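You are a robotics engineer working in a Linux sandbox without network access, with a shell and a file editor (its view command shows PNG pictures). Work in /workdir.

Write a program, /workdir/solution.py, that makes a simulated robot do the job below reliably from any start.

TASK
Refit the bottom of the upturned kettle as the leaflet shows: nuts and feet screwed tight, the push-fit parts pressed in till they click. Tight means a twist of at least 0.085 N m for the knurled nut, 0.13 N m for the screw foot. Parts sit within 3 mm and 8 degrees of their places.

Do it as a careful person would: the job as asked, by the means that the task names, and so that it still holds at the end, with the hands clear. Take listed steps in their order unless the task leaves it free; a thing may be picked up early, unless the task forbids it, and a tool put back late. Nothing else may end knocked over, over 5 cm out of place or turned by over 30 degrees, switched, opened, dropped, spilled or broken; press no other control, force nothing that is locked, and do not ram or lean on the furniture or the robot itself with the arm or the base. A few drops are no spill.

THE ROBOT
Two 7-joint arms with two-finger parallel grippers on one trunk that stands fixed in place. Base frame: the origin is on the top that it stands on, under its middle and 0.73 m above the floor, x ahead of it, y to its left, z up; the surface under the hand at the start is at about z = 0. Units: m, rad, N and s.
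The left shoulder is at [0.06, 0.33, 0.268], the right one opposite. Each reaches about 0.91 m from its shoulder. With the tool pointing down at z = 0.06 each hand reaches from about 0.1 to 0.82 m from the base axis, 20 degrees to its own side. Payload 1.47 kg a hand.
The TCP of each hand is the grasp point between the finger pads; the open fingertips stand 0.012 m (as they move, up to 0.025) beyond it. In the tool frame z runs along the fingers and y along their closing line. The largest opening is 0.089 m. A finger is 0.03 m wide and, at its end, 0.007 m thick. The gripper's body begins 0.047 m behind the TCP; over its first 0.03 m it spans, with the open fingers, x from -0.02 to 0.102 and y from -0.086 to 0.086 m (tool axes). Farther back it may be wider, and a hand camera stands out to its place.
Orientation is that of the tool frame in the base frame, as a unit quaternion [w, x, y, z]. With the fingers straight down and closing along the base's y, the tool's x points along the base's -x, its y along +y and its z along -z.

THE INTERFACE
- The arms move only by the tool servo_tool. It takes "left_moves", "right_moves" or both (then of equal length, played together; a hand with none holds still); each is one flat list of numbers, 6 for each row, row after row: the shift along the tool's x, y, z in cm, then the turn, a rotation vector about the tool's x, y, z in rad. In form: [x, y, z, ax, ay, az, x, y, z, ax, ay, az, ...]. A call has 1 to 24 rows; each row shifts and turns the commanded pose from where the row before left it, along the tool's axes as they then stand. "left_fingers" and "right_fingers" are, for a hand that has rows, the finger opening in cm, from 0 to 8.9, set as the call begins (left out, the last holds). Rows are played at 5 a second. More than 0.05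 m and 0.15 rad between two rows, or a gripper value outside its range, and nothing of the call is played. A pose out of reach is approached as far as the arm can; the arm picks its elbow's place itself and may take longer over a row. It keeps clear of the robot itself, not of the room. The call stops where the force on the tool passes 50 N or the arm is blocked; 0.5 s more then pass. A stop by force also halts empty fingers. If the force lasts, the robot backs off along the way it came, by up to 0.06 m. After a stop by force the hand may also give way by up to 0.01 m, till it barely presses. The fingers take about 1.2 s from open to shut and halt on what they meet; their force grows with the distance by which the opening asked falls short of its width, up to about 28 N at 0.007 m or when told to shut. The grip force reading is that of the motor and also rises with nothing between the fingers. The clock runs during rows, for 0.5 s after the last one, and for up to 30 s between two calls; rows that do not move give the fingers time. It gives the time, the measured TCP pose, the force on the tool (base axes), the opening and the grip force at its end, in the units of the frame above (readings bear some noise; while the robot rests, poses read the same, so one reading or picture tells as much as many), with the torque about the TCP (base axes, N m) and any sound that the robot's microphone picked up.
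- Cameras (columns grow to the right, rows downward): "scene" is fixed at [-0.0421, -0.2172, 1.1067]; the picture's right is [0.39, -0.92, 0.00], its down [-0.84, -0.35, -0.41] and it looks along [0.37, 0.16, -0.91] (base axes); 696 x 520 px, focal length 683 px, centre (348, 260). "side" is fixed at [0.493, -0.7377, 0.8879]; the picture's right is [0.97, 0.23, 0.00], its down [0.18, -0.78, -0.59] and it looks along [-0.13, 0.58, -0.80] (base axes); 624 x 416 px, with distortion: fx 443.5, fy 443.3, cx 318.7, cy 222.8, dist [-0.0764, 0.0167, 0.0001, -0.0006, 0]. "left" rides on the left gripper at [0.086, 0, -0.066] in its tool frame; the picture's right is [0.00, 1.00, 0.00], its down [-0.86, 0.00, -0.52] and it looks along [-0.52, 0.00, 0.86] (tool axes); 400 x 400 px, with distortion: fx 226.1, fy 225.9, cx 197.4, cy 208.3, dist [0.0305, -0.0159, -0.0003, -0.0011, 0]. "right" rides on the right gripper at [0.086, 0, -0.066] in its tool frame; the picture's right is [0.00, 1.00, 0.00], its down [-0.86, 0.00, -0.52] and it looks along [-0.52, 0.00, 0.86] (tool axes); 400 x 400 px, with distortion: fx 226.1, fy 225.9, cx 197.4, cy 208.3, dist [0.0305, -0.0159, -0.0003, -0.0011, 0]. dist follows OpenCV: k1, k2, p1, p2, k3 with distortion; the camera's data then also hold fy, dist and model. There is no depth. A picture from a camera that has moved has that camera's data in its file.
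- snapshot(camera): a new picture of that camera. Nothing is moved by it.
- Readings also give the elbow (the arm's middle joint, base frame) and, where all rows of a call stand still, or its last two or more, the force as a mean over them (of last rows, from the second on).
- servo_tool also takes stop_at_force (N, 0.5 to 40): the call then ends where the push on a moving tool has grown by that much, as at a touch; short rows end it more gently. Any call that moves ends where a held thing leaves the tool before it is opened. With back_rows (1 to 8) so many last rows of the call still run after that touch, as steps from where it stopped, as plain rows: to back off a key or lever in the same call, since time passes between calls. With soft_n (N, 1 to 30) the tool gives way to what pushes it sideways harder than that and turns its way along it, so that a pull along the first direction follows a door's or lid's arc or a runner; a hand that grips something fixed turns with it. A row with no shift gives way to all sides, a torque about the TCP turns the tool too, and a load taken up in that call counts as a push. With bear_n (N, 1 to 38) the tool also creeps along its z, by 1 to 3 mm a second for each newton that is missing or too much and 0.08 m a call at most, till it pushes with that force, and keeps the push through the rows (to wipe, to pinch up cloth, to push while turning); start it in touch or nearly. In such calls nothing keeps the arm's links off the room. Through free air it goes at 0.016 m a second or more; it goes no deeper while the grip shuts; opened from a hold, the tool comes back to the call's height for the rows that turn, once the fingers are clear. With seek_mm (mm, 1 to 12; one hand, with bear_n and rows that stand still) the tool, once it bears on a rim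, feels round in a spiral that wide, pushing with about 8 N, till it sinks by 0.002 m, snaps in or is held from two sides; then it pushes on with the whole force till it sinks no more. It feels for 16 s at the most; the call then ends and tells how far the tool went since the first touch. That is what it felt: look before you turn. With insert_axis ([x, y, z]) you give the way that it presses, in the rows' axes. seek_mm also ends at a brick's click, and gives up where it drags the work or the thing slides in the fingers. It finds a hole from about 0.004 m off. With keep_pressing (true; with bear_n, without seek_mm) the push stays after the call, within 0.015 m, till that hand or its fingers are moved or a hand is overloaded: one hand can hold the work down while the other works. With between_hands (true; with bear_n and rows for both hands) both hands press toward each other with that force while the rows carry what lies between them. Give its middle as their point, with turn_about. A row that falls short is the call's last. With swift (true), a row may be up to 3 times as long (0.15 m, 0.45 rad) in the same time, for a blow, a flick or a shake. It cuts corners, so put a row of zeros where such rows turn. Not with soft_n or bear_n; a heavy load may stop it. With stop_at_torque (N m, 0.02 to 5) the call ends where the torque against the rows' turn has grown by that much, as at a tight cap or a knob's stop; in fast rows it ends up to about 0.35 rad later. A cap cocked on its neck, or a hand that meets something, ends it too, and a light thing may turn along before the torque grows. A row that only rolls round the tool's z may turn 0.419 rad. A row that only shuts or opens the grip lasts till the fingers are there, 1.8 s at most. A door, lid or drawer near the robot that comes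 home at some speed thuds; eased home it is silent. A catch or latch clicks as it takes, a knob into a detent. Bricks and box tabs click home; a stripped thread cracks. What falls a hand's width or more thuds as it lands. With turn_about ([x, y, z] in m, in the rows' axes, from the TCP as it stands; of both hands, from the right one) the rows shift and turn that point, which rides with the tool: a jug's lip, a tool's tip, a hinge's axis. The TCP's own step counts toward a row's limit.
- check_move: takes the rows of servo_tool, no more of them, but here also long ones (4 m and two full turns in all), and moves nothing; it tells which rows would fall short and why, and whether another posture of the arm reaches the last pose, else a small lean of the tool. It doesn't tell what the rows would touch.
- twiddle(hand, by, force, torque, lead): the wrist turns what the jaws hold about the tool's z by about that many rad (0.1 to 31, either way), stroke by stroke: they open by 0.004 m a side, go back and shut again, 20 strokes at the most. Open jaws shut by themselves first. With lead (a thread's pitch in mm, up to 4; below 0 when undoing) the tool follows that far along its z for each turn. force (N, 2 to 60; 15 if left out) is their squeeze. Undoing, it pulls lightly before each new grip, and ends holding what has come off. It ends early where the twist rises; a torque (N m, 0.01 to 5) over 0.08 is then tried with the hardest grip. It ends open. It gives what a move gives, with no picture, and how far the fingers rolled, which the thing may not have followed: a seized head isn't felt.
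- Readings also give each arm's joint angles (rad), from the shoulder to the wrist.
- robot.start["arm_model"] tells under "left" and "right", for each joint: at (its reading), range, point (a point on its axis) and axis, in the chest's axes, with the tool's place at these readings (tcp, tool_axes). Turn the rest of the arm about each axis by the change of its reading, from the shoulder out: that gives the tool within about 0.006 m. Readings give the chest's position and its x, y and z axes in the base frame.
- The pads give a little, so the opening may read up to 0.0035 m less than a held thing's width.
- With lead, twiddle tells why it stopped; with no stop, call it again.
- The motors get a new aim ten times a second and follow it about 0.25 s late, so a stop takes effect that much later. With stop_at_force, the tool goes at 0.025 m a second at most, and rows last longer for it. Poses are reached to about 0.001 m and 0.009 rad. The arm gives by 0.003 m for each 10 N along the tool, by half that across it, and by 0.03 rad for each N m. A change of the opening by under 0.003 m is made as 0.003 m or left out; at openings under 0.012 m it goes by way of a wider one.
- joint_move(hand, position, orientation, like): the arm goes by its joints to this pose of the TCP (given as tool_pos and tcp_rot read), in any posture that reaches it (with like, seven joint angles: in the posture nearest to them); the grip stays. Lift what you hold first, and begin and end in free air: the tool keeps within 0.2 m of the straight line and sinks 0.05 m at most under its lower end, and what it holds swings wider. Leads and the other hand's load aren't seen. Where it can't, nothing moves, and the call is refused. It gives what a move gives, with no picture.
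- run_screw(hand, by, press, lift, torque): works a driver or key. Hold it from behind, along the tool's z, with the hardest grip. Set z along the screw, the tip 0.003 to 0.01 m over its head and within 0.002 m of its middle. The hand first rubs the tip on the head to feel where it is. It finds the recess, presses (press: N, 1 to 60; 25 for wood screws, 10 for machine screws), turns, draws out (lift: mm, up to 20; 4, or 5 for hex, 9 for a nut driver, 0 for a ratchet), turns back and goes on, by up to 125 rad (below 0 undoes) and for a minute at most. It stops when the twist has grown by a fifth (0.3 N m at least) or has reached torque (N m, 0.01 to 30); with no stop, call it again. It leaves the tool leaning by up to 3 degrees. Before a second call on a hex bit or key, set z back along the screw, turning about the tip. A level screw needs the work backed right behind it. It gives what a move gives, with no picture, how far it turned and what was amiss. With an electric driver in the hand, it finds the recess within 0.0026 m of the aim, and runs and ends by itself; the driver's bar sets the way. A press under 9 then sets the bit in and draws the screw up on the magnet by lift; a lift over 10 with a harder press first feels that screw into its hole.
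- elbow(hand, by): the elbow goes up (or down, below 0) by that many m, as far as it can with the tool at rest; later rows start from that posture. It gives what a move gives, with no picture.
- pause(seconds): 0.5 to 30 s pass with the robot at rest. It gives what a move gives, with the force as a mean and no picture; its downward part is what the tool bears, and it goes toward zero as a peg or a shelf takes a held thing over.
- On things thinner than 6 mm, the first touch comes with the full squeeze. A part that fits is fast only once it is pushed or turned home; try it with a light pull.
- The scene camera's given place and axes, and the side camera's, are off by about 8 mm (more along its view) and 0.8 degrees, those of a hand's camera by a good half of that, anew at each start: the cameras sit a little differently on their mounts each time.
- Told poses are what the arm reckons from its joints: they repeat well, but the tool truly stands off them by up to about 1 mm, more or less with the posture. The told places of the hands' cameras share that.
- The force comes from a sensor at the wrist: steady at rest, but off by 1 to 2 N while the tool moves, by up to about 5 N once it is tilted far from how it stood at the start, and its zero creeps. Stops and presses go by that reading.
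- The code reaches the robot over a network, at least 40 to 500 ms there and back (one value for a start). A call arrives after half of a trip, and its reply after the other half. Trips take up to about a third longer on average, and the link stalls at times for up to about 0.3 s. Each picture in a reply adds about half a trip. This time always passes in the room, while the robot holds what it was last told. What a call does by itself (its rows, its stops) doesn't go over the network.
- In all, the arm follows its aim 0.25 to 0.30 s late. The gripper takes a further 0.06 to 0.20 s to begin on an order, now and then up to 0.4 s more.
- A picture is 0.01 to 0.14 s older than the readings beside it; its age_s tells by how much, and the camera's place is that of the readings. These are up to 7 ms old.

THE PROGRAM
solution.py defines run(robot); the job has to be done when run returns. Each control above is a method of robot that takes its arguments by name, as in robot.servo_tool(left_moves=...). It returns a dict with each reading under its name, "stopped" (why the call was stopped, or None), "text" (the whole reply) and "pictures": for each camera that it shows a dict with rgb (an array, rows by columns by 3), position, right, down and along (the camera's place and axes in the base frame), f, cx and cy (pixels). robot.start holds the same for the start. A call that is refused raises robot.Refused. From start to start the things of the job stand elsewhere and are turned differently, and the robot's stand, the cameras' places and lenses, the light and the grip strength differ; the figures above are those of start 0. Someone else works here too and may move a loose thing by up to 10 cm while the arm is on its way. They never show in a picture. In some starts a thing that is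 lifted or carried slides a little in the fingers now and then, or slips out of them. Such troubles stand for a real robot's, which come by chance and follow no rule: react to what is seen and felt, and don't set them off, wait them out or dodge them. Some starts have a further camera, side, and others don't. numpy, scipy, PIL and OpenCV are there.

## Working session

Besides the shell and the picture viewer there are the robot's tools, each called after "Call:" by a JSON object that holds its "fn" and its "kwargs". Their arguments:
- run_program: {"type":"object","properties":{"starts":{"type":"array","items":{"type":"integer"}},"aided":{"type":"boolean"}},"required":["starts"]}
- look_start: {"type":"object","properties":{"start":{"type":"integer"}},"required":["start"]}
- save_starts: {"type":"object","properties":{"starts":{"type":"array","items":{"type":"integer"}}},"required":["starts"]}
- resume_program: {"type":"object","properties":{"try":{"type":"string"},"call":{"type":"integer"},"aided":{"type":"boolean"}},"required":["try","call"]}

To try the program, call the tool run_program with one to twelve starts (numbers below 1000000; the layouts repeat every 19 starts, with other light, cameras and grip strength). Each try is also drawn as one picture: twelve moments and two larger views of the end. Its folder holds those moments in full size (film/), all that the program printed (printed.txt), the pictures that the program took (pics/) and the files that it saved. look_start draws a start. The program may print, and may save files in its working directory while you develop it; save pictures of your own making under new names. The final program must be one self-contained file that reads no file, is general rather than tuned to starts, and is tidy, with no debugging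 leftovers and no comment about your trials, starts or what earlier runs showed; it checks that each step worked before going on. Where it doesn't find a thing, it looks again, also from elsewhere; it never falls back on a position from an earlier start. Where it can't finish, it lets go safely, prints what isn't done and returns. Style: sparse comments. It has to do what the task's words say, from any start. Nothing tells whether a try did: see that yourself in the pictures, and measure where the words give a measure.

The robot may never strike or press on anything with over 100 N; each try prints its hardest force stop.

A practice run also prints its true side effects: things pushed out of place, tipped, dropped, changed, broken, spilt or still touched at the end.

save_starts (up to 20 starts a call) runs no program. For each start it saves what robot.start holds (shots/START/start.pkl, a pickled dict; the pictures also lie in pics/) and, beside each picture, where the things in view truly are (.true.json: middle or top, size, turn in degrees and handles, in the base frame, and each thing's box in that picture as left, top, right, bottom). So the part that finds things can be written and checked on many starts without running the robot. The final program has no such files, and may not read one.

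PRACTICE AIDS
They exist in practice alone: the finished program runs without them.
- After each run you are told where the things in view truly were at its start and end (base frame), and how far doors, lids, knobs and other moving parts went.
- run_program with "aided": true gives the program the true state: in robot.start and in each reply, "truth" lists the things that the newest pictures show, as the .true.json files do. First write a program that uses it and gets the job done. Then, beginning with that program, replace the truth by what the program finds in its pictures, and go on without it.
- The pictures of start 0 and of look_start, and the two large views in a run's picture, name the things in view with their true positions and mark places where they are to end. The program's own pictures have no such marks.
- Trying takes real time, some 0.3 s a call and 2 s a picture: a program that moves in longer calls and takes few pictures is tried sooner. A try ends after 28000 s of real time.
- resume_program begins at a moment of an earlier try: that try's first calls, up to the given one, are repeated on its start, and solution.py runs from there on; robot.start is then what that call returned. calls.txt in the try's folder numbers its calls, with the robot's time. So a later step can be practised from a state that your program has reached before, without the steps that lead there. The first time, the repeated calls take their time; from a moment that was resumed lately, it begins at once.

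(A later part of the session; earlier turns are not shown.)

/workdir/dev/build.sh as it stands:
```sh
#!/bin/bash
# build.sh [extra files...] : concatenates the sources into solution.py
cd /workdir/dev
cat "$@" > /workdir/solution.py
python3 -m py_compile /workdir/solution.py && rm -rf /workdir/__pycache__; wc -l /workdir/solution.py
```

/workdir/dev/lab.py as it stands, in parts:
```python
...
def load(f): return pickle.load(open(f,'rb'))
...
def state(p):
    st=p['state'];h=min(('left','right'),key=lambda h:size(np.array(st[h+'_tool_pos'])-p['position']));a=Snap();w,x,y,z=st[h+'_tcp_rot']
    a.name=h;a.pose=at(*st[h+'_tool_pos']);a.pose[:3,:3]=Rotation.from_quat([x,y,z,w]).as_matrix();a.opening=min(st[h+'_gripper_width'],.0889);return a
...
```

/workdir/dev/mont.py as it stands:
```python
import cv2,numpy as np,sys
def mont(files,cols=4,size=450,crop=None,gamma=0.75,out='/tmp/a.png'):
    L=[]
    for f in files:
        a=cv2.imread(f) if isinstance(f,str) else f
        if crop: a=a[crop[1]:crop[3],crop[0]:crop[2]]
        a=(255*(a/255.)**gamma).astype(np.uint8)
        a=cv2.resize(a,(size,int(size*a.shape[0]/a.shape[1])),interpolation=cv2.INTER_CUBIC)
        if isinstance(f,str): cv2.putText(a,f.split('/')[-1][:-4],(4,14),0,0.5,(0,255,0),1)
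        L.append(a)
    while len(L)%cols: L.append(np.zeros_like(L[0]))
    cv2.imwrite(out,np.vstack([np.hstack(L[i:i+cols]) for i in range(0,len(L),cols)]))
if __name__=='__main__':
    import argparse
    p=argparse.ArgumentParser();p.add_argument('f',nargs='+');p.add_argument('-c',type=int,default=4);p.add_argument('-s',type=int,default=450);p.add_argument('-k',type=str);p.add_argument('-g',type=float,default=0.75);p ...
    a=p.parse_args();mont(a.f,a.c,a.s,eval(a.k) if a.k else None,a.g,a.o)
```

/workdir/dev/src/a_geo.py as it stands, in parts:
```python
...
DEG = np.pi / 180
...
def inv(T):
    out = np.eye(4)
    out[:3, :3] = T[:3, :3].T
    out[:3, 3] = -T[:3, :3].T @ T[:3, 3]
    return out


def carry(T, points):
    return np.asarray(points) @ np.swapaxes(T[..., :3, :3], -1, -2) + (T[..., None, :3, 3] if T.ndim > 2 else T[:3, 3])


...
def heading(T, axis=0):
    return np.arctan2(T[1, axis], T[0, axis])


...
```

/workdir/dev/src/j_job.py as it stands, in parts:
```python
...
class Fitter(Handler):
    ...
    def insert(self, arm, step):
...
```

View /tmp/a.png

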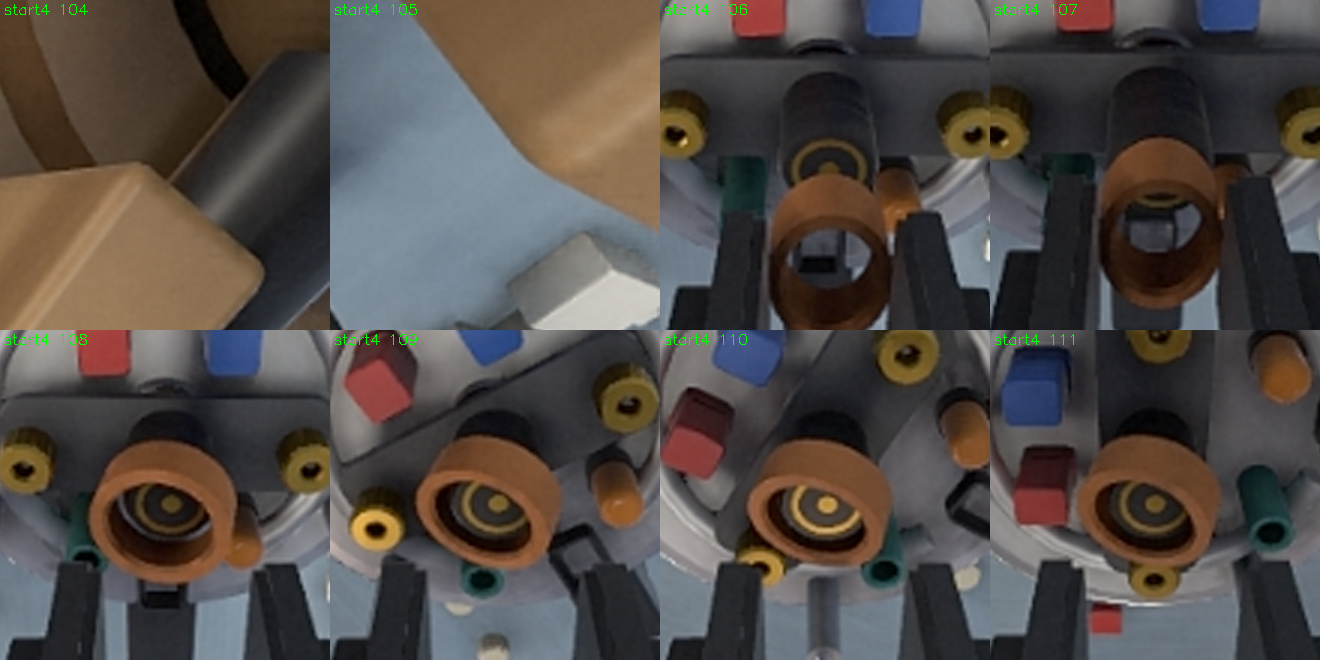

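```bash
cd /workdir; cat > /tmp/tt.py <<'E'
import sys;sys.path.insert(0,'/workdir/dev')
from lab import *
# truth of a thing in the kettle's frame: run name n0 n1
run,name=sys.argv[1:3];last=None
for n in range(int(sys.argv[3]),int(sys.argv[4])+1):
    try:p=load(f'/workdir/runs/{run}/v{n:03d}.pkl')
    except Exception: break
    o=[((carry(inv(p['scene']['kettle']),np.array(q['centre']))*1000).round(1).tolist(),q['tilt'],q['yaw']) for q in p['truth'] or [] if name in q['name']]
    if str(o)!=last: print(n,p['hand'][0],round(heading(inv(p['scene']['kettle'])@state(p).pose)/DEG),o)
    last=str(o)
E
python /tmp/tt.py 035_start4 seal 106 115; cw(){ awk -v a=$2 -v b=$3 '$1>=a && $1<=b' runs/$1/calls_dev.txt | sed 's/  */ /g; s/\[ /[/g; s/ M \[.*//; s/.*p \[[^ ]* [^ ]* *//; s/ *\] w/ w/' | tr '\n' '|'; echo; }; cw 035_start4 1335 1347; cw 035_start4 1357 1368; cw 035_start4 1381 1392; for r in 2 11 12 16 7; do python /tmp/tt.py 035_start$r seal $(awk '/STEP coupler/{f=1} f&&/ top \[/{print v; exit} /\[v/{v=substr($3,3)+0}' runs/035_start$r/log.txt | awk '{print $1, $1+1}'); done
```

```text
106 r 180 [([-0.6, -0.7, 69.3], 0, -53.0)]
107 r -180 [([-1.2, -0.4, 56.3], 0, -53.0)]
108 r -180 [([-0.6, -1.5, 45.3], 11, -52.0)]
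109 r 150 [([-1.4, -2.4, 41.3], 25, -55.0)]
110 r 120 [([-1.3, -2.6, 41.3], 23, -56.0)]
111 r 90 [([-2.5, -1.6, 41.3], 21, -55.0)]
112 r 60 [([-3.2, -0.4, 41.3], 20, -55.0)]
227.7 w 24.8 g 0.5 F [0.5 0.6 -0.3]|227.6 w 25.3 g 0.4 F [1.7 1.4 4. ]|225.9 w 25.5 g 2.3 F [0.2 -0.1 7.2]|224.1 w 26.0 g 3.3 F [-1.2 -0.8 9.7]|221.7 w 26.5 g 4.8 F [-2.1 -0.9 11.4]|221. w 26.7 g 5.3 F [-3.3 -2.1 16.4]|220.9 w 26.7 g 5.0 F [-2.3 -1.4 20.5]|220.8 w 26.7 g 5.3 F [-3.5 -2.2 23.9]|220.8 w 26.7 g 5.7 F [-4. -2.9 25.6]|220.8 w 26.7 g 5.4 F [-0.5 0.6 9.9]|220.9 w 26.7 g 5.5 F [1. 1.9 4.8]|221. w 26.7 g 5.3 F [0.4 1.9 2.3]|
223.6 w 26.0 g 0.3 F [-0.1 0.3 0.4]|223.5 w 26.0 g 0.5 F [1.1 1.2 3.9]|223.1 w 26.5 g 1.9 F [-1.2 -0.8 10. ]|222.8 w 26.7 g 2.9 F [-2.6 -2.2 14.8]|221.4 w 27.5 g 3.8 F [-1.3 -1.3 17.6]|221.1 w 28.0 g 5.0 F [-1.7 -1.7 21.3]|220.9 w 28.0 g 6.4 F [-1.9 -0.7 24. ]|220.8 w 28.0 g 6.6 F [-1.1 1.1 23.5]|220.7 w 28.0 g 6.7 F [-1.4 0.6 25. ]|221.2 w 26.7 g 3.4 F [2.8 3.7 11. ]|221.7 w 26.5 g 1.6 F [2.7 2.3 6.5]|222. w 26.0 g 1.7 F [1.8 2.6 4.5]|222.2 w 26.0 g 1.4 F [1.4 2. 2.3]|
225.8 w 24.0 g 0.1 F [-0.6 0.4 0.6]|225.4 w 24.5 g 0.7 F [0.3 -0.7 4.2]|225.2 w 24.8 g 1.2 F [-1. -1.1 8.9]|224.8 w 25.5 g 3.5 F [-3.6 -3. 14.7]|224. w 26.0 g 4.8 F [-2.6 -1.4 18.2]|223.2 w 26.5 g 5.2 F [-0.7 -1. 19.9]|222.4 w 26.5 g 5.5 F [0.4 -0.2 22.2]|221.4 w 26.0 g 4.8 F [2.7 1.7 21.7]|221.1 w 26.0 g 5.8 F [1.4 1.2 23.8]|221. w 26.5 g 6.6 F [2.3 0.6 25.2]|221.7 w 24.8 g 2.6 F [4.4 3.1 11.1]|221.8 w 24.8 g 2.1 F [3.4 2.3 7.1]|222.3 w 24.8 g 2.0 F [2.6 1.8 3.2]|
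80 l 0 [([0.1, 0.7, 45.3], 5, -50.0)]
81 l 30 [([-0.1, -0.2, 39.3], 0, -49.0)]
92 l 0 [([1.4, -0.2, 46.3], 6, 6.0)]
93 l 30 [([1.6, -0.3, 37.3], 0, 6.0)]
83 r 180 [([-0.5, 0.4, 45.3], 6, 15.0)]
84 r -150 [([-0.6, -0.7, 22.3], 0, 15.0)]
85 l 0 [([-1.1, 0.0, 45.3], 6, -106.0)]
86 l 0 [([-0.3, 0.0, 22.3], 0, -105.0)]
99 r 0 [([0.8, 0.4, 46.3], 8, -135.0)]
100 r 0 [([0.2, 0.7, 23.3], 2, -136.0)]
```

```bash
cd /workdir; awk '/STEP switch arm/{f=1} /STEP bottom/{f=0} f' runs/035_start7/log.txt | grep -v "scan\|decide\|\[v" | sed 's/  */ /g' | cut -c1-125 > /tmp/x; wc -l /tmp/x; head -22 /tmp/x; echo ...; tail -16 /tmp/x
```

```text
49 /tmp/x
 1336.6 941 STEP switch arm
 1336.6 941 plan switch arm left cost 2.36 1.32 lean 20 [0. 1. 0.] [ 145. -187.6 5. ] [0. 1. 0.]
 1385.6 974 SURVEY left 194 left 1578 83
 1415.7 996 SURVEY left 224 left 1578 94
 1452.6 1021 SURVEY left 224 left 1578 79
 1486.1 1042 TROUBLE the switch arm does not come right
 1486.1 1042 STEP switch arm
 1499.2 1051 SURVEY right 205 left 1578 91
 1548.7 1085 SURVEY right 220 left 1578 96
 1607.1 1129 SURVEY right 208 left 1578 88
 1642.3 1155 TROUBLE the switch arm does not come right
 1642.3 1155 STEP switch arm
 1655.5 1164 SURVEY left 222 left 1578 81
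 1688.3 1185 SURVEY left 238 left 1578 92
 1733.7 1215 SURVEY right 224 left 1578 81
 1783.4 1252 SURVEY left 220 left 1578 90
 1801.9 1264 TROUBLE the switch arm does not come right
 1801.9 1264 STEP switch arm
 1814.2 1273 SURVEY left 199 left 1578 86
 1847.0 1298 SURVEY left 223 left 1578 82
 1880.2 1320 SURVEY right 205 left 1578 92
 1923.8 1350 SURVEY left 220 left 1578 84
...
 2181.8 1518 plan switch arm left cost 2.59 1.32 lean 20 [0. 1. 0.] [ 144.9 -186.9 5. ] [0. 1. 0.]
 2190.2 1521 pick width 72.4 of 72.0 off [-0.12 0.03 -0.47]
 2200.6 1528 put [ 180. -100. 5.] drop 0.0 lean 20 4.38
 2207.6 1533 plan switch arm left cost 5.41 3.4 lean 60 [0. 0. 1.] [ 180. -100. 5.] [0. 1. 0.]
 2211.8 1537 plan switch arm left cost 5.33 3.4 lean 60 [0. 0. 1.] [179.8 -98.8 5. ] [0. 1. 0.]
 2222.7 1543 pick width 72.0 of 72.0 off [-0.62 -0.92 -0.05]
 2233.7 1550 put [420. 240. 12.5] drop 0.0 lean 30 1.56
 2241.8 1556 plan switch arm right cost 2.29 1.64 lean 0 final [420. 240. 12.5] [0. 0. 1.]
 2250.6 1562 plan switch arm right cost 2.05 1.64 lean 0 final [419.8 240.1 12.5] [0. 0. 1.]
 2259.7 1568 pick width 10.1 of 10.0 off [0.71 0.12 0.62]
 2267.0 1575 kettle [ 406.35 -119.64] -91.31 0.65
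 2269.9 1578 kettle [ 406.6 -119.73] -91.33 0.61
 2275.8 1583 over [-0.26 -0.5 9.6 ]
 2277.4 1584 down [ 0.84 -0.1 2.8 ] limit 3.6
 2280.0 1587 clicked 1 [ 0.24 -0.3 -0.5 ] [-2.7 -3.5 13.5]
 2285.9 1593 kettle [ 406.39 -119.63] -91.27 0.68
```

```bash
cd /workdir && wc -l dev/src/*.py && cat dev/b.sh
```

```text
   131 dev/src/a_geo.py
   123 dev/src/b_arm.py
   208 dev/src/c_move.py
   112 dev/src/d_parts.py
   251 dev/src/e_see.py
   132 dev/src/f_find.py
   226 dev/src/g_spot.py
   342 dev/src/h_scene.py
   223 dev/src/i_grasp.py
   399 dev/src/j_job.py
  2147 total
#!/bin/bash
cd /workdir/dev; ./build.sh src/*.py x_keep.py "$@"
```

```bash
cd /workdir && cat dev/src/j_job.py
```

```text
# ---------------------------------------------------------------- handling

class Handler(Planner):
    def gripping(self, arm):
        width, force = (0.013, 2.5) if arm.held.kind is SEAL else (arm.held.width - 0.004, 8)
        return arm.opening > width and self.reply[arm.name + "_gripper_force"] > force

    def check_hold(self, arm):
        if not self.gripping(arm):
            name, self.last_place = arm.held.kind.name, arm.pose[:3, 3]
            arm.hold(None)
            raise Trouble("the %s slipped out" % name)

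    def take(self, step):
        """Ends with the step's part held upright from above."""
        thing, watcher, shifts, looks = None, None, 0, 0
        for _ in range(20):
            if thing is None:
                thing, watcher = self.find(step.kind, self.last_place), None
            self.last_place, thing.shifts = thing.middle, shifts
            unsure = thing.doubtful or not (thing.upright or thing.evidence or thing.expected)
            plan = None if unsure else self.plan_grasp(thing, step)
            looks = looks + 1 if plan is None and not unsure else looks
            if looks > 2:
                self.dismiss(thing)
                raise Trouble("no way to take the %s" % thing.kind.name)
            if plan is None:
                watcher = self.look_round(thing)
                thing = self.examine(watcher, thing)
                continue
            arm, grasp, self.plan = plan.arm, plan.tag, plan
            note("plan", step.kind.name, arm.name, "cost", round(plan.cost, 2), round(grasp.cost, 2), "lean", round(np.arccos(min(1, -plan.goal[2, 2])) / DEG), "final" if grasp.lay is None else grasp.lay[2, :3].round(1), (thing.middle / MM).round(1), thing.pose[2, :3].round(2))  # DEV
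            if step.kind is COVER and grasp.lay is None and not self.measured_from(grasp.onward):
                self.measure_kettle(grasp.onward)
                watcher = None
            if abs(arm.opening - plan.opening) > 0.002:
                self.fingers(arm, plan.opening)
            if watcher is not arm or not self.stands_at(arm, plan.hover):
                self.go(arm, plan.hover, plan.posture)
                thing, watcher = self.examine(arm, thing), arm
                continue
            self.pick(plan, thing)
            if grasp.lay is None:
                return arm, grasp
            shifts += size(grasp.lay[2, :3] - thing.pose[2, :3]) < 0.1 and not thing.propped
            thing, watcher = self.put(arm, step, grasp.lay), None
        raise Trouble("the %s does not come right" % step.kind.name)

    def measured_from(self, plan):
        return self.gauge is not None and self.gauge[0] is plan.arm and size(turn_of(inv(self.gauge[1]) @ plan.goal)) < 0.6

    def measure_kettle(self, plan):
        """The cover hides the kettle, so the camera measures it beforehand from where the hand will come."""
        self.go(plan.arm, plan.hover, plan.posture)
        self.track_kettle(self.look(plan.arm))
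        self.gauge = plan.arm, plan.goal

    def pick(self, plan, thing):
        arm, grasp = plan.arm, plan.tag
        self.slide(arm, moved(plan.goal, plan.way * 0.025))
        if self.slide(arm, plan.goal, step=0.005, stop_at_force=5)["stopped"] and apart(arm.pose, plan.goal) > 0.002:
            self.loose.remove(thing)
            raise Trouble("the fingers met something on the way to the %s" % thing.kind.name)
        self.settle(arm, plan.goal)
        self.fingers(arm, 0.02 if thing.kind is SEAL else 0)
        held = Thing(thing.kind, inv(arm.pose) @ thing.pose, 1)
        held.pose[1, 3], held.width = inv(grasp.pose)[1, 3], grasp.width
        note("pick", "width", round(arm.opening / MM, 1), "of", round(grasp.width / MM, 1), "off", ((inv(plan.goal) @ arm.pose)[:3, 3] / MM).round(2))  # DEV
        self.loose.remove(thing)
        arm.hold(held)
        if not self.gripping(arm) or arm.opening > grasp.width + 0.004:
            arm.hold(None)
            self.fingers(arm, plan.opening)
            self.slide(arm, plan.hover)
            self.scan(self.look(arm))
            raise Trouble("the fingers did not close on the %s" % thing.kind.name)
        if thing.kind in (BLUE_LINK, RED_LINK) and grasp.lay is None and (arm.opening > 0.013) != (grasp.width > 0.013):
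            held.pose, held.width = held.pose @ at(yaw=np.pi / 2), 0.026 - grasp.width
        self.look(arm)  # DEV
        self.slide(arm, plan.hover)
        self.check_hold(arm)

    def put(self, arm, step, lay):
        """Sets the held part down on a bare place, turned as given."""
        for _ in range(4):
            plan = self.plan = self.plan_put(arm, step, lay)
            self.go(arm, plan.hover, plan.posture)
            self.check_hold(arm)
            self.scan(self.look(arm))
            placed = plan.tag
            if self.fine_gap(plan.goal[None], plan.opening)[0] > 0 and clearance([thing.solid for thing in self.loose], placed.filling()[None], 0.0)[0] > 0.005:
                break
        note("put", (placed.middle / MM).round(1), "drop", round((plan.goal @ arm.held.pose - placed.pose)[2, 3] / MM, 1), "lean", round(np.arccos(min(1, -plan.goal[2, 2])) / DEG), round(plan.cost, 2))  # DEV
        self.slide(arm, moved(plan.goal, UP * 0.012))
        self.settle(arm, moved(plan.goal, UP * 0.008))
        self.slide(arm, moved(plan.goal, -UP * 0.004), step=0.002, stop_at_force=2.5)
        self.fingers(arm, plan.opening)
        arm.hold(None)
        self.slide(arm, plan.hover)
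        placed.expected = True
        self.loose.append(placed)
        return placed


# ---------------------------------------------------------------- fitting

class Fitter(Handler):
    def __init__(self, robot):
        super().__init__(robot)
        self.last_place = self.gauge = self.plan = None
        self.zero = np.zeros(3)

    def height(self, arm, goal):
        return arm.pose[2, 3] - goal[2, 3]

    def inward(self, arm):
        way = (arm.base - arm.pose[:3, 3]) * (1, 1, 0)
        return way / size(way)

    def press(self, arm, most, done=lambda: False, stride=9):
        """Pushes straight down in steps, making up for the arm's sideways give."""
        start, leaned = arm.pose[:3, 3].copy(), (arm.force - self.zero)[2]
        for _ in range(16):
            force = arm.force - self.zero
            if done() or force[2] > most - 2:
                break
            more = min(stride, most - force[2])
            aside = self.inward(arm) * (force[2] + more - leaned) * 0.06 * MM + (force * 0.12 * MM + 0.3 * (start - arm.pose[:3, 3])) * (1, 1, 0)
            leaned = force[2] + more
            self.nudge(arm, aside - UP * more * 0.4 * MM)

    def ease(self, arm):
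        for _ in range(6):
            force = arm.force - self.zero
            if force[2] < 3:
                break
            self.nudge(arm, (UP * force[2] * 0.4 - self.inward(arm) * force[2] * 0.07 + force * (0.12, 0.12, 0)) * MM)

    def come_over(self, arm, pose):
        self.slide(arm, pose, rest=1)
        self.settle(arm, pose)
        self.call("pause", seconds=0.5)
        self.zero = arm.force

    def touch_down(self, arm, goal, force=4):
        self.slide(arm, moved(goal, -UP * 0.003), step=0.003, stop_at_force=force)

    def in_hand(self, arm, view):
        """How the held part has slid along the pads, as far as the camera can tell."""
        held = arm.held
        body, pose = centred(held.kind), arm.pose @ held.pose @ at(*held.kind.middle)
        x, y, z = arm.pose[:3, :3].T
        free = np.array([np.r_[x, 0, 0, 0], np.r_[0, 0, 0, y], np.r_[y, 0, 0, 0], np.r_[0, 0, 0, z]])
        best = search([view], body, pose, grid(free, (0.008, 0.0005), (0.2, 0.05), (0.0005, 0.0005)), every=1 + 3 * (held.kind is COVER))
        best, agree, _ = refine([view], body, best, free[:3 + bool(held.kind.period)], reaches=(2, 1.5, 1.5, 1.2))
        note("in hand", ((best - pose)[:3, 3] @ arm.pose[:3, :3] / MM).round(2), (turn_of(best @ inv(pose)) @ arm.pose[:3, :3] / DEG).round(1), round(agree, 2))  # DEV
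        return inv(arm.pose) @ best @ at(*-held.kind.middle), agree

    def insert(self, arm, step):
        held = arm.held
        plan = min(self.seat_plans([arm], step, Grasp(inv(held.pose), held.width)), key=lambda plan: plan.cost, default=None)
        if plan is None:
            raise Trouble("no way to the seat of the %s" % step.kind.name)
        seat, self.plan = inv(self.kettle) @ plan.goal @ held.pose, plan
        self.go(arm, plan.hover, plan.posture)
        self.check_hold(arm)
        if step.kind is not COVER:
            self.track_kettle(self.look(arm))
            self.slide(arm, moved(self.kettle @ seat @ inv(held.pose), UP * (step.meets + 0.012)))
        view = self.look(arm)
        if step.kind is not COVER:
            self.track_kettle(view, 0.002)
        else:
            grip, agree = self.in_hand(arm, view)
            held.pose = grip if agree > 0.4 else held.pose
        goal = self.kettle @ seat @ inv(held.pose)
        clicks = self.clicks
        self.come_over(arm, moved(goal, UP * (step.meets + 0.004)))
        self.check_hold(arm)
        note("over", ((arm.pose - goal)[:3, 3] / MM).round(2))  # DEV
        self.enter(arm, step, goal)
        getattr(self, step.finish)(arm, step, goal, clicks)
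        self.slide(arm, moved(arm.pose, UP * (plan.hover[2, 3] - arm.pose[2, 3])))

    def enter(self, arm, step, goal):
        """Lowers the part till it stops, and feels for its guide where it stops too high."""
        limit = (step.meets + step.sinks) / 2 if step.finish != "work_on" else step.meets - 0.002
        self.touch_down(arm, goal, 1.5 if step.kind is SEAL else 4)
        note("down", ((arm.pose - goal)[:3, 3] / MM).round(2), "limit", round(limit / MM, 1))  # DEV
        if step.kind is SEAL:
            return
        for reach, most in (0, 10), (2, 22), (3, 26), (4, 26):
            if reach:
                self.ease(arm)
                self.play(arm, np.zeros((3, 6)), bear_n=6, seek_mm=reach)
                note("SEEK", ((arm.pose - goal)[:3, 3] / MM).round(2), str(self.reply["stopped"])[28:70])  # DEV
                self.check_hold(arm)
            if step.kind in SNUG and self.height(arm, goal) < step.meets + 0.001:
                self.twist_down(arm, goal, limit, range(7, most + 1, 3))
            if self.height(arm, goal) < limit:
                return
        raise Trouble("the %s does not go onto its seat" % step.kind.name)

    def twist_down(self, arm, goal, height, forces):
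        """Works a snug round part down to a height."""
        for most in forces:
            if self.height(arm, goal) < height:
                return
            self.press(arm, most)
            note("work", most, ((arm.pose - goal)[:3, 3] / MM).round(2), (arm.force - self.zero).round(1))  # DEV
            if self.height(arm, goal) > height:
                self.play(arm, [(0, 0, 0.02, 0, 0, turn) for turn in (0.1, -0.2, 0.1)])

    def let_go(self, arm):
        self.ease(arm)
        self.fingers(arm, arm.held.width + 0.006)
        arm.hold(None)

    def lay(self, arm, step, goal, clicks):
        self.press(arm, 7)
        note("laid", ((arm.pose - goal)[:3, 3] / MM).round(2), self.clicks - clicks)  # DEV
        if self.height(arm, goal) > 0.002:
            raise Trouble("the %s stays too high" % step.kind.name)
        self.let_go(arm)

    def work_on(self, arm, step, goal, clicks):
        self.twist_down(arm, goal, 0.0015, (6, 9, 12, 15, 18, 22, 26, 30, 30, 30))
        self.press(arm, 30)
        self.lay(arm, step, goal, clicks)

    def click(self, arm, step, goal, clicks):
        self.press(arm, 33, lambda: self.clicks > clicks or self.height(arm, goal) < -0.003)
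        note("clicked", self.clicks - clicks, ((arm.pose - goal)[:3, 3] / MM).round(2), (arm.force - self.zero).round(1))  # DEV
        self.let_go(arm)
        for most in 40, 44:
            if self.clicks == clicks:
                self.push_on_top(arm, step, 0, most, lambda: self.clicks > clicks)
        if self.clicks == clicks:
            raise Lost("the %s does not click" % step.kind.name)

    def push_on_top(self, arm, step, opening, most, done):
        """Presses on a part with the fingertips; returns how high over its seat it ends."""
        top = step.kind.body[0, 6] if step.kind is SWITCH_ARM else step.kind.extent[2]
        spot = self.kettle @ step.seat @ at(*step.kind.pinches[0][0][0, :2], top + fingertip(opening))
        self.slide(arm, moved(arm.pose, UP * (spot[2, 3] + 0.034 - arm.pose[2, 3])))
        plan = min(self.plans([arm], [spot @ at(yaw=yaw) @ DOWN for yaw in ROUND], opening), key=lambda plan: plan.cost, default=None)
        if plan is None:
            raise Lost("no room to press on the %s" % step.kind.name)
        local = inv(self.kettle) @ plan.goal
        self.tried.append(plan)
        self.fingers(arm, opening)
        self.go(arm, plan.hover, plan.posture)
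        self.track_kettle(self.look(arm))
        goal = self.kettle @ local
        self.come_over(arm, moved(goal, UP * (step.sinks + 0.006)))
        self.touch_down(arm, goal, 3)
        note("top", ((arm.pose - goal)[:3, 3] / MM).round(2))  # DEV
        self.press(arm, most, done)
        left = self.height(arm, goal)
        note("top pressed", round(left / MM, 2), (arm.force - self.zero).round(1))  # DEV
        self.ease(arm)
        return left

    def slip_over(self, arm, step, goal, clicks):
        """The seal is oval in the grip: it rounds out on the coupler's top, and is then pushed down from both sides."""
        for opening in 0.024, 0.028, 0.032, 0.038:
            self.fingers(arm, opening)
        arm.hold(None)
        for count, opening in enumerate((0.0245, 0.026, 0.0245, 0.027, 0.0255)):
            left = self.push_on_top(arm, step, opening, 26, lambda: arm.opening < opening - 0.002)
            self.fingers(arm, 0.031)
            if left < -0.006:
                raise Trouble("the seal is not on the coupler")
            if left < (0.0015 if count else 0.0005):
                return
        raise Lost("the seal does not go down")

    def free_arc(self, arm, axis, opening):
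        """The widest range of turns of the tool about its present one that touches nothing."""
        turns = np.arange(-66, 67) * 5 * DEG
        poses = np.array([axis @ at(yaw=turn) for turn in turns])
        joint = arm.q[6] - arm.side * turns
        free = (self.fine_gap(poses, opening) > 1.2 * MM) & (joint > arm.low[6] + 0.2) & (joint < arm.high[6] - 0.2)
        Q = np.c_[np.tile(arm.q[:6], (len(turns), 1)), joint]
        free &= self.gaps(arm, Q, opening)[0] > 0.004
        free[66] = True
        arcs = ndimage.label(free)[0]
        return turns[arcs == arcs[66]][[0, -1]]

    def screw(self, arm, step, goal, clicks):
        """Turns stroke by stroke, and at the end in small steps till the twist is there."""
        self.press(arm, 6)
        self.ease(arm)
        opening = arm.held.width + 0.006
        axis = moved(goal, (arm.pose - goal)[:3, 3] * (0.5, 0.5, 0))
        first, last = self.free_arc(arm, axis, opening)
        note("arc", round(first / DEG), round(last / DEG), "height", round(self.height(arm, goal) / MM, 2))  # DEV
        height, angle, turned, idle, slowly = step.sinks, 0.0, 0.0, [arm.torque[2]], False

        def turn_to(end, most, fingers=None, lead=0.0, **options):
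            count = int(np.ceil(abs(end - angle) / most))
            row = (0, 0, 100 * lead * (end - angle) / count / 2 / np.pi, 0, 0, (end - angle) / count)
            self.play(arm, [np.zeros(6)] * (fingers is not None) + [row] * count, fingers, **options)
            middle = (angle + end) / 2
            return middle + wrap(turn_of(inv(axis) @ arm.pose)[2] - middle)

        while turned < 2 * np.pi * (step.sinks / step.pitch + 4):
            if angle > last - 0.15:
                angle = turn_to(first, 0.4, opening)
                self.settle(arm, moved(axis, UP * height) @ at(yaw=first))
                idle.append(arm.torque[2])
                self.fingers(arm, 0) if slowly else None
                shut = None if slowly else 0
            else:
                shut = None
            before = angle
            if slowly:
                angle = turn_to(angle + 0.1, 0.4, shut)
            else:
                angle = turn_to(last, 0.4, shut, step.pitch, stop_at_torque=0.1)
            turned += angle - before
            height = max(height - step.pitch * (angle - before) / 2 / np.pi, 0)
            twist = arm.torque[2] - np.median(idle[-8:])
            note("stroke", slowly, round(turned / 2 / np.pi, 2), "twist", round(twist, 3), "w", round(arm.opening / MM, 1), (arm.force - self.zero).round(1), bool(self.reply["stopped"]))  # DEV
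            self.check_hold(arm)
            if twist > step.twist:
                break
            slowly = twist > 0.035 or (not slowly and bool(self.reply["stopped"]))
        else:
            raise Trouble("the %s does not get tight" % step.kind.name)
        self.play(arm, (0, 0, 0, 0, 0, -0.02))
        self.let_go(arm)

    def recover(self):
        """Lifts the hands clear and sets down what they hold."""
        for arm in self.arms:
            if not arm.held and arm.opening < 0.004:
                self.fingers(arm, 0.012)
            for _ in range(8):
                if self.hand_gap(arm, arm.pose[None], arm.opening)[0] > 0.011:
                    break
                self.slide(arm, moved(arm.pose, UP * 0.02 if arm.pose[2, 2] < -0.95 else -0.02 * arm.pose[:3, 2]))
            if arm.held:
                self.check_hold(arm)
                lay = arm.pose @ arm.held.pose
                self.put(arm, next(step for step in STEPS if step not in self.fitted), max((T for T, _ in arm.held.kind.rests), key=lambda T: T[2, :3] @ lay[2, :3]) * np.r_[1, 1, 1, 0] + np.diag([0, 0, 0, 1]))

    def fit(self, step):
        self.last_place, self.sought, self.tried, self.refuted = None, None, [], []
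        for _ in range(6):
            try:
                self.plan = None
                self.recover()
                note("STEP", step.kind.name)  # DEV
                arm, _ = self.take(step)
                self.insert(arm, step)
                self.fitted.append(step)
                self.track_kettle(self.look(arm))
                return
            except Lost:
                raise
            except Trouble as trouble:
                note("TROUBLE", trouble)  # DEV
                if step in self.fitted:
                    return
                reason = trouble
                self.tried += [self.plan] * (self.plan is not None)
        raise reason

    def complete(self):
        wanted = [step.kind for step in STEPS] + [HOLDER]
        return all(sum(thing.trust > 0.22 for thing in self.known(kind)) >= wanted.count(kind) for kind in wanted)

    def work(self):
        for view in self.get_bearings():
            self.scan(view)
        self.survey(self.complete)
        for step in STEPS:
            self.fit(step)


def run(robot):
    fitter = Fitter(robot)
    watch(fitter)  # DEV
    try:
        fitter.work()
    except (Trouble, robot.Refused) as trouble:
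        print("Stopped:", trouble)
    try:
        fitter.recover()
        for arm in fitter.arms:
            fitter.park(arm)
    except (Trouble, robot.Refused) as trouble:
        print("While clearing the hands:", trouble)
    left = [step.kind.name for step in STEPS if step not in fitter.fitted]
    print("Not done: " + ", ".join(left) if left else "All parts are fitted.")
    report(fitter)  # DEV
```

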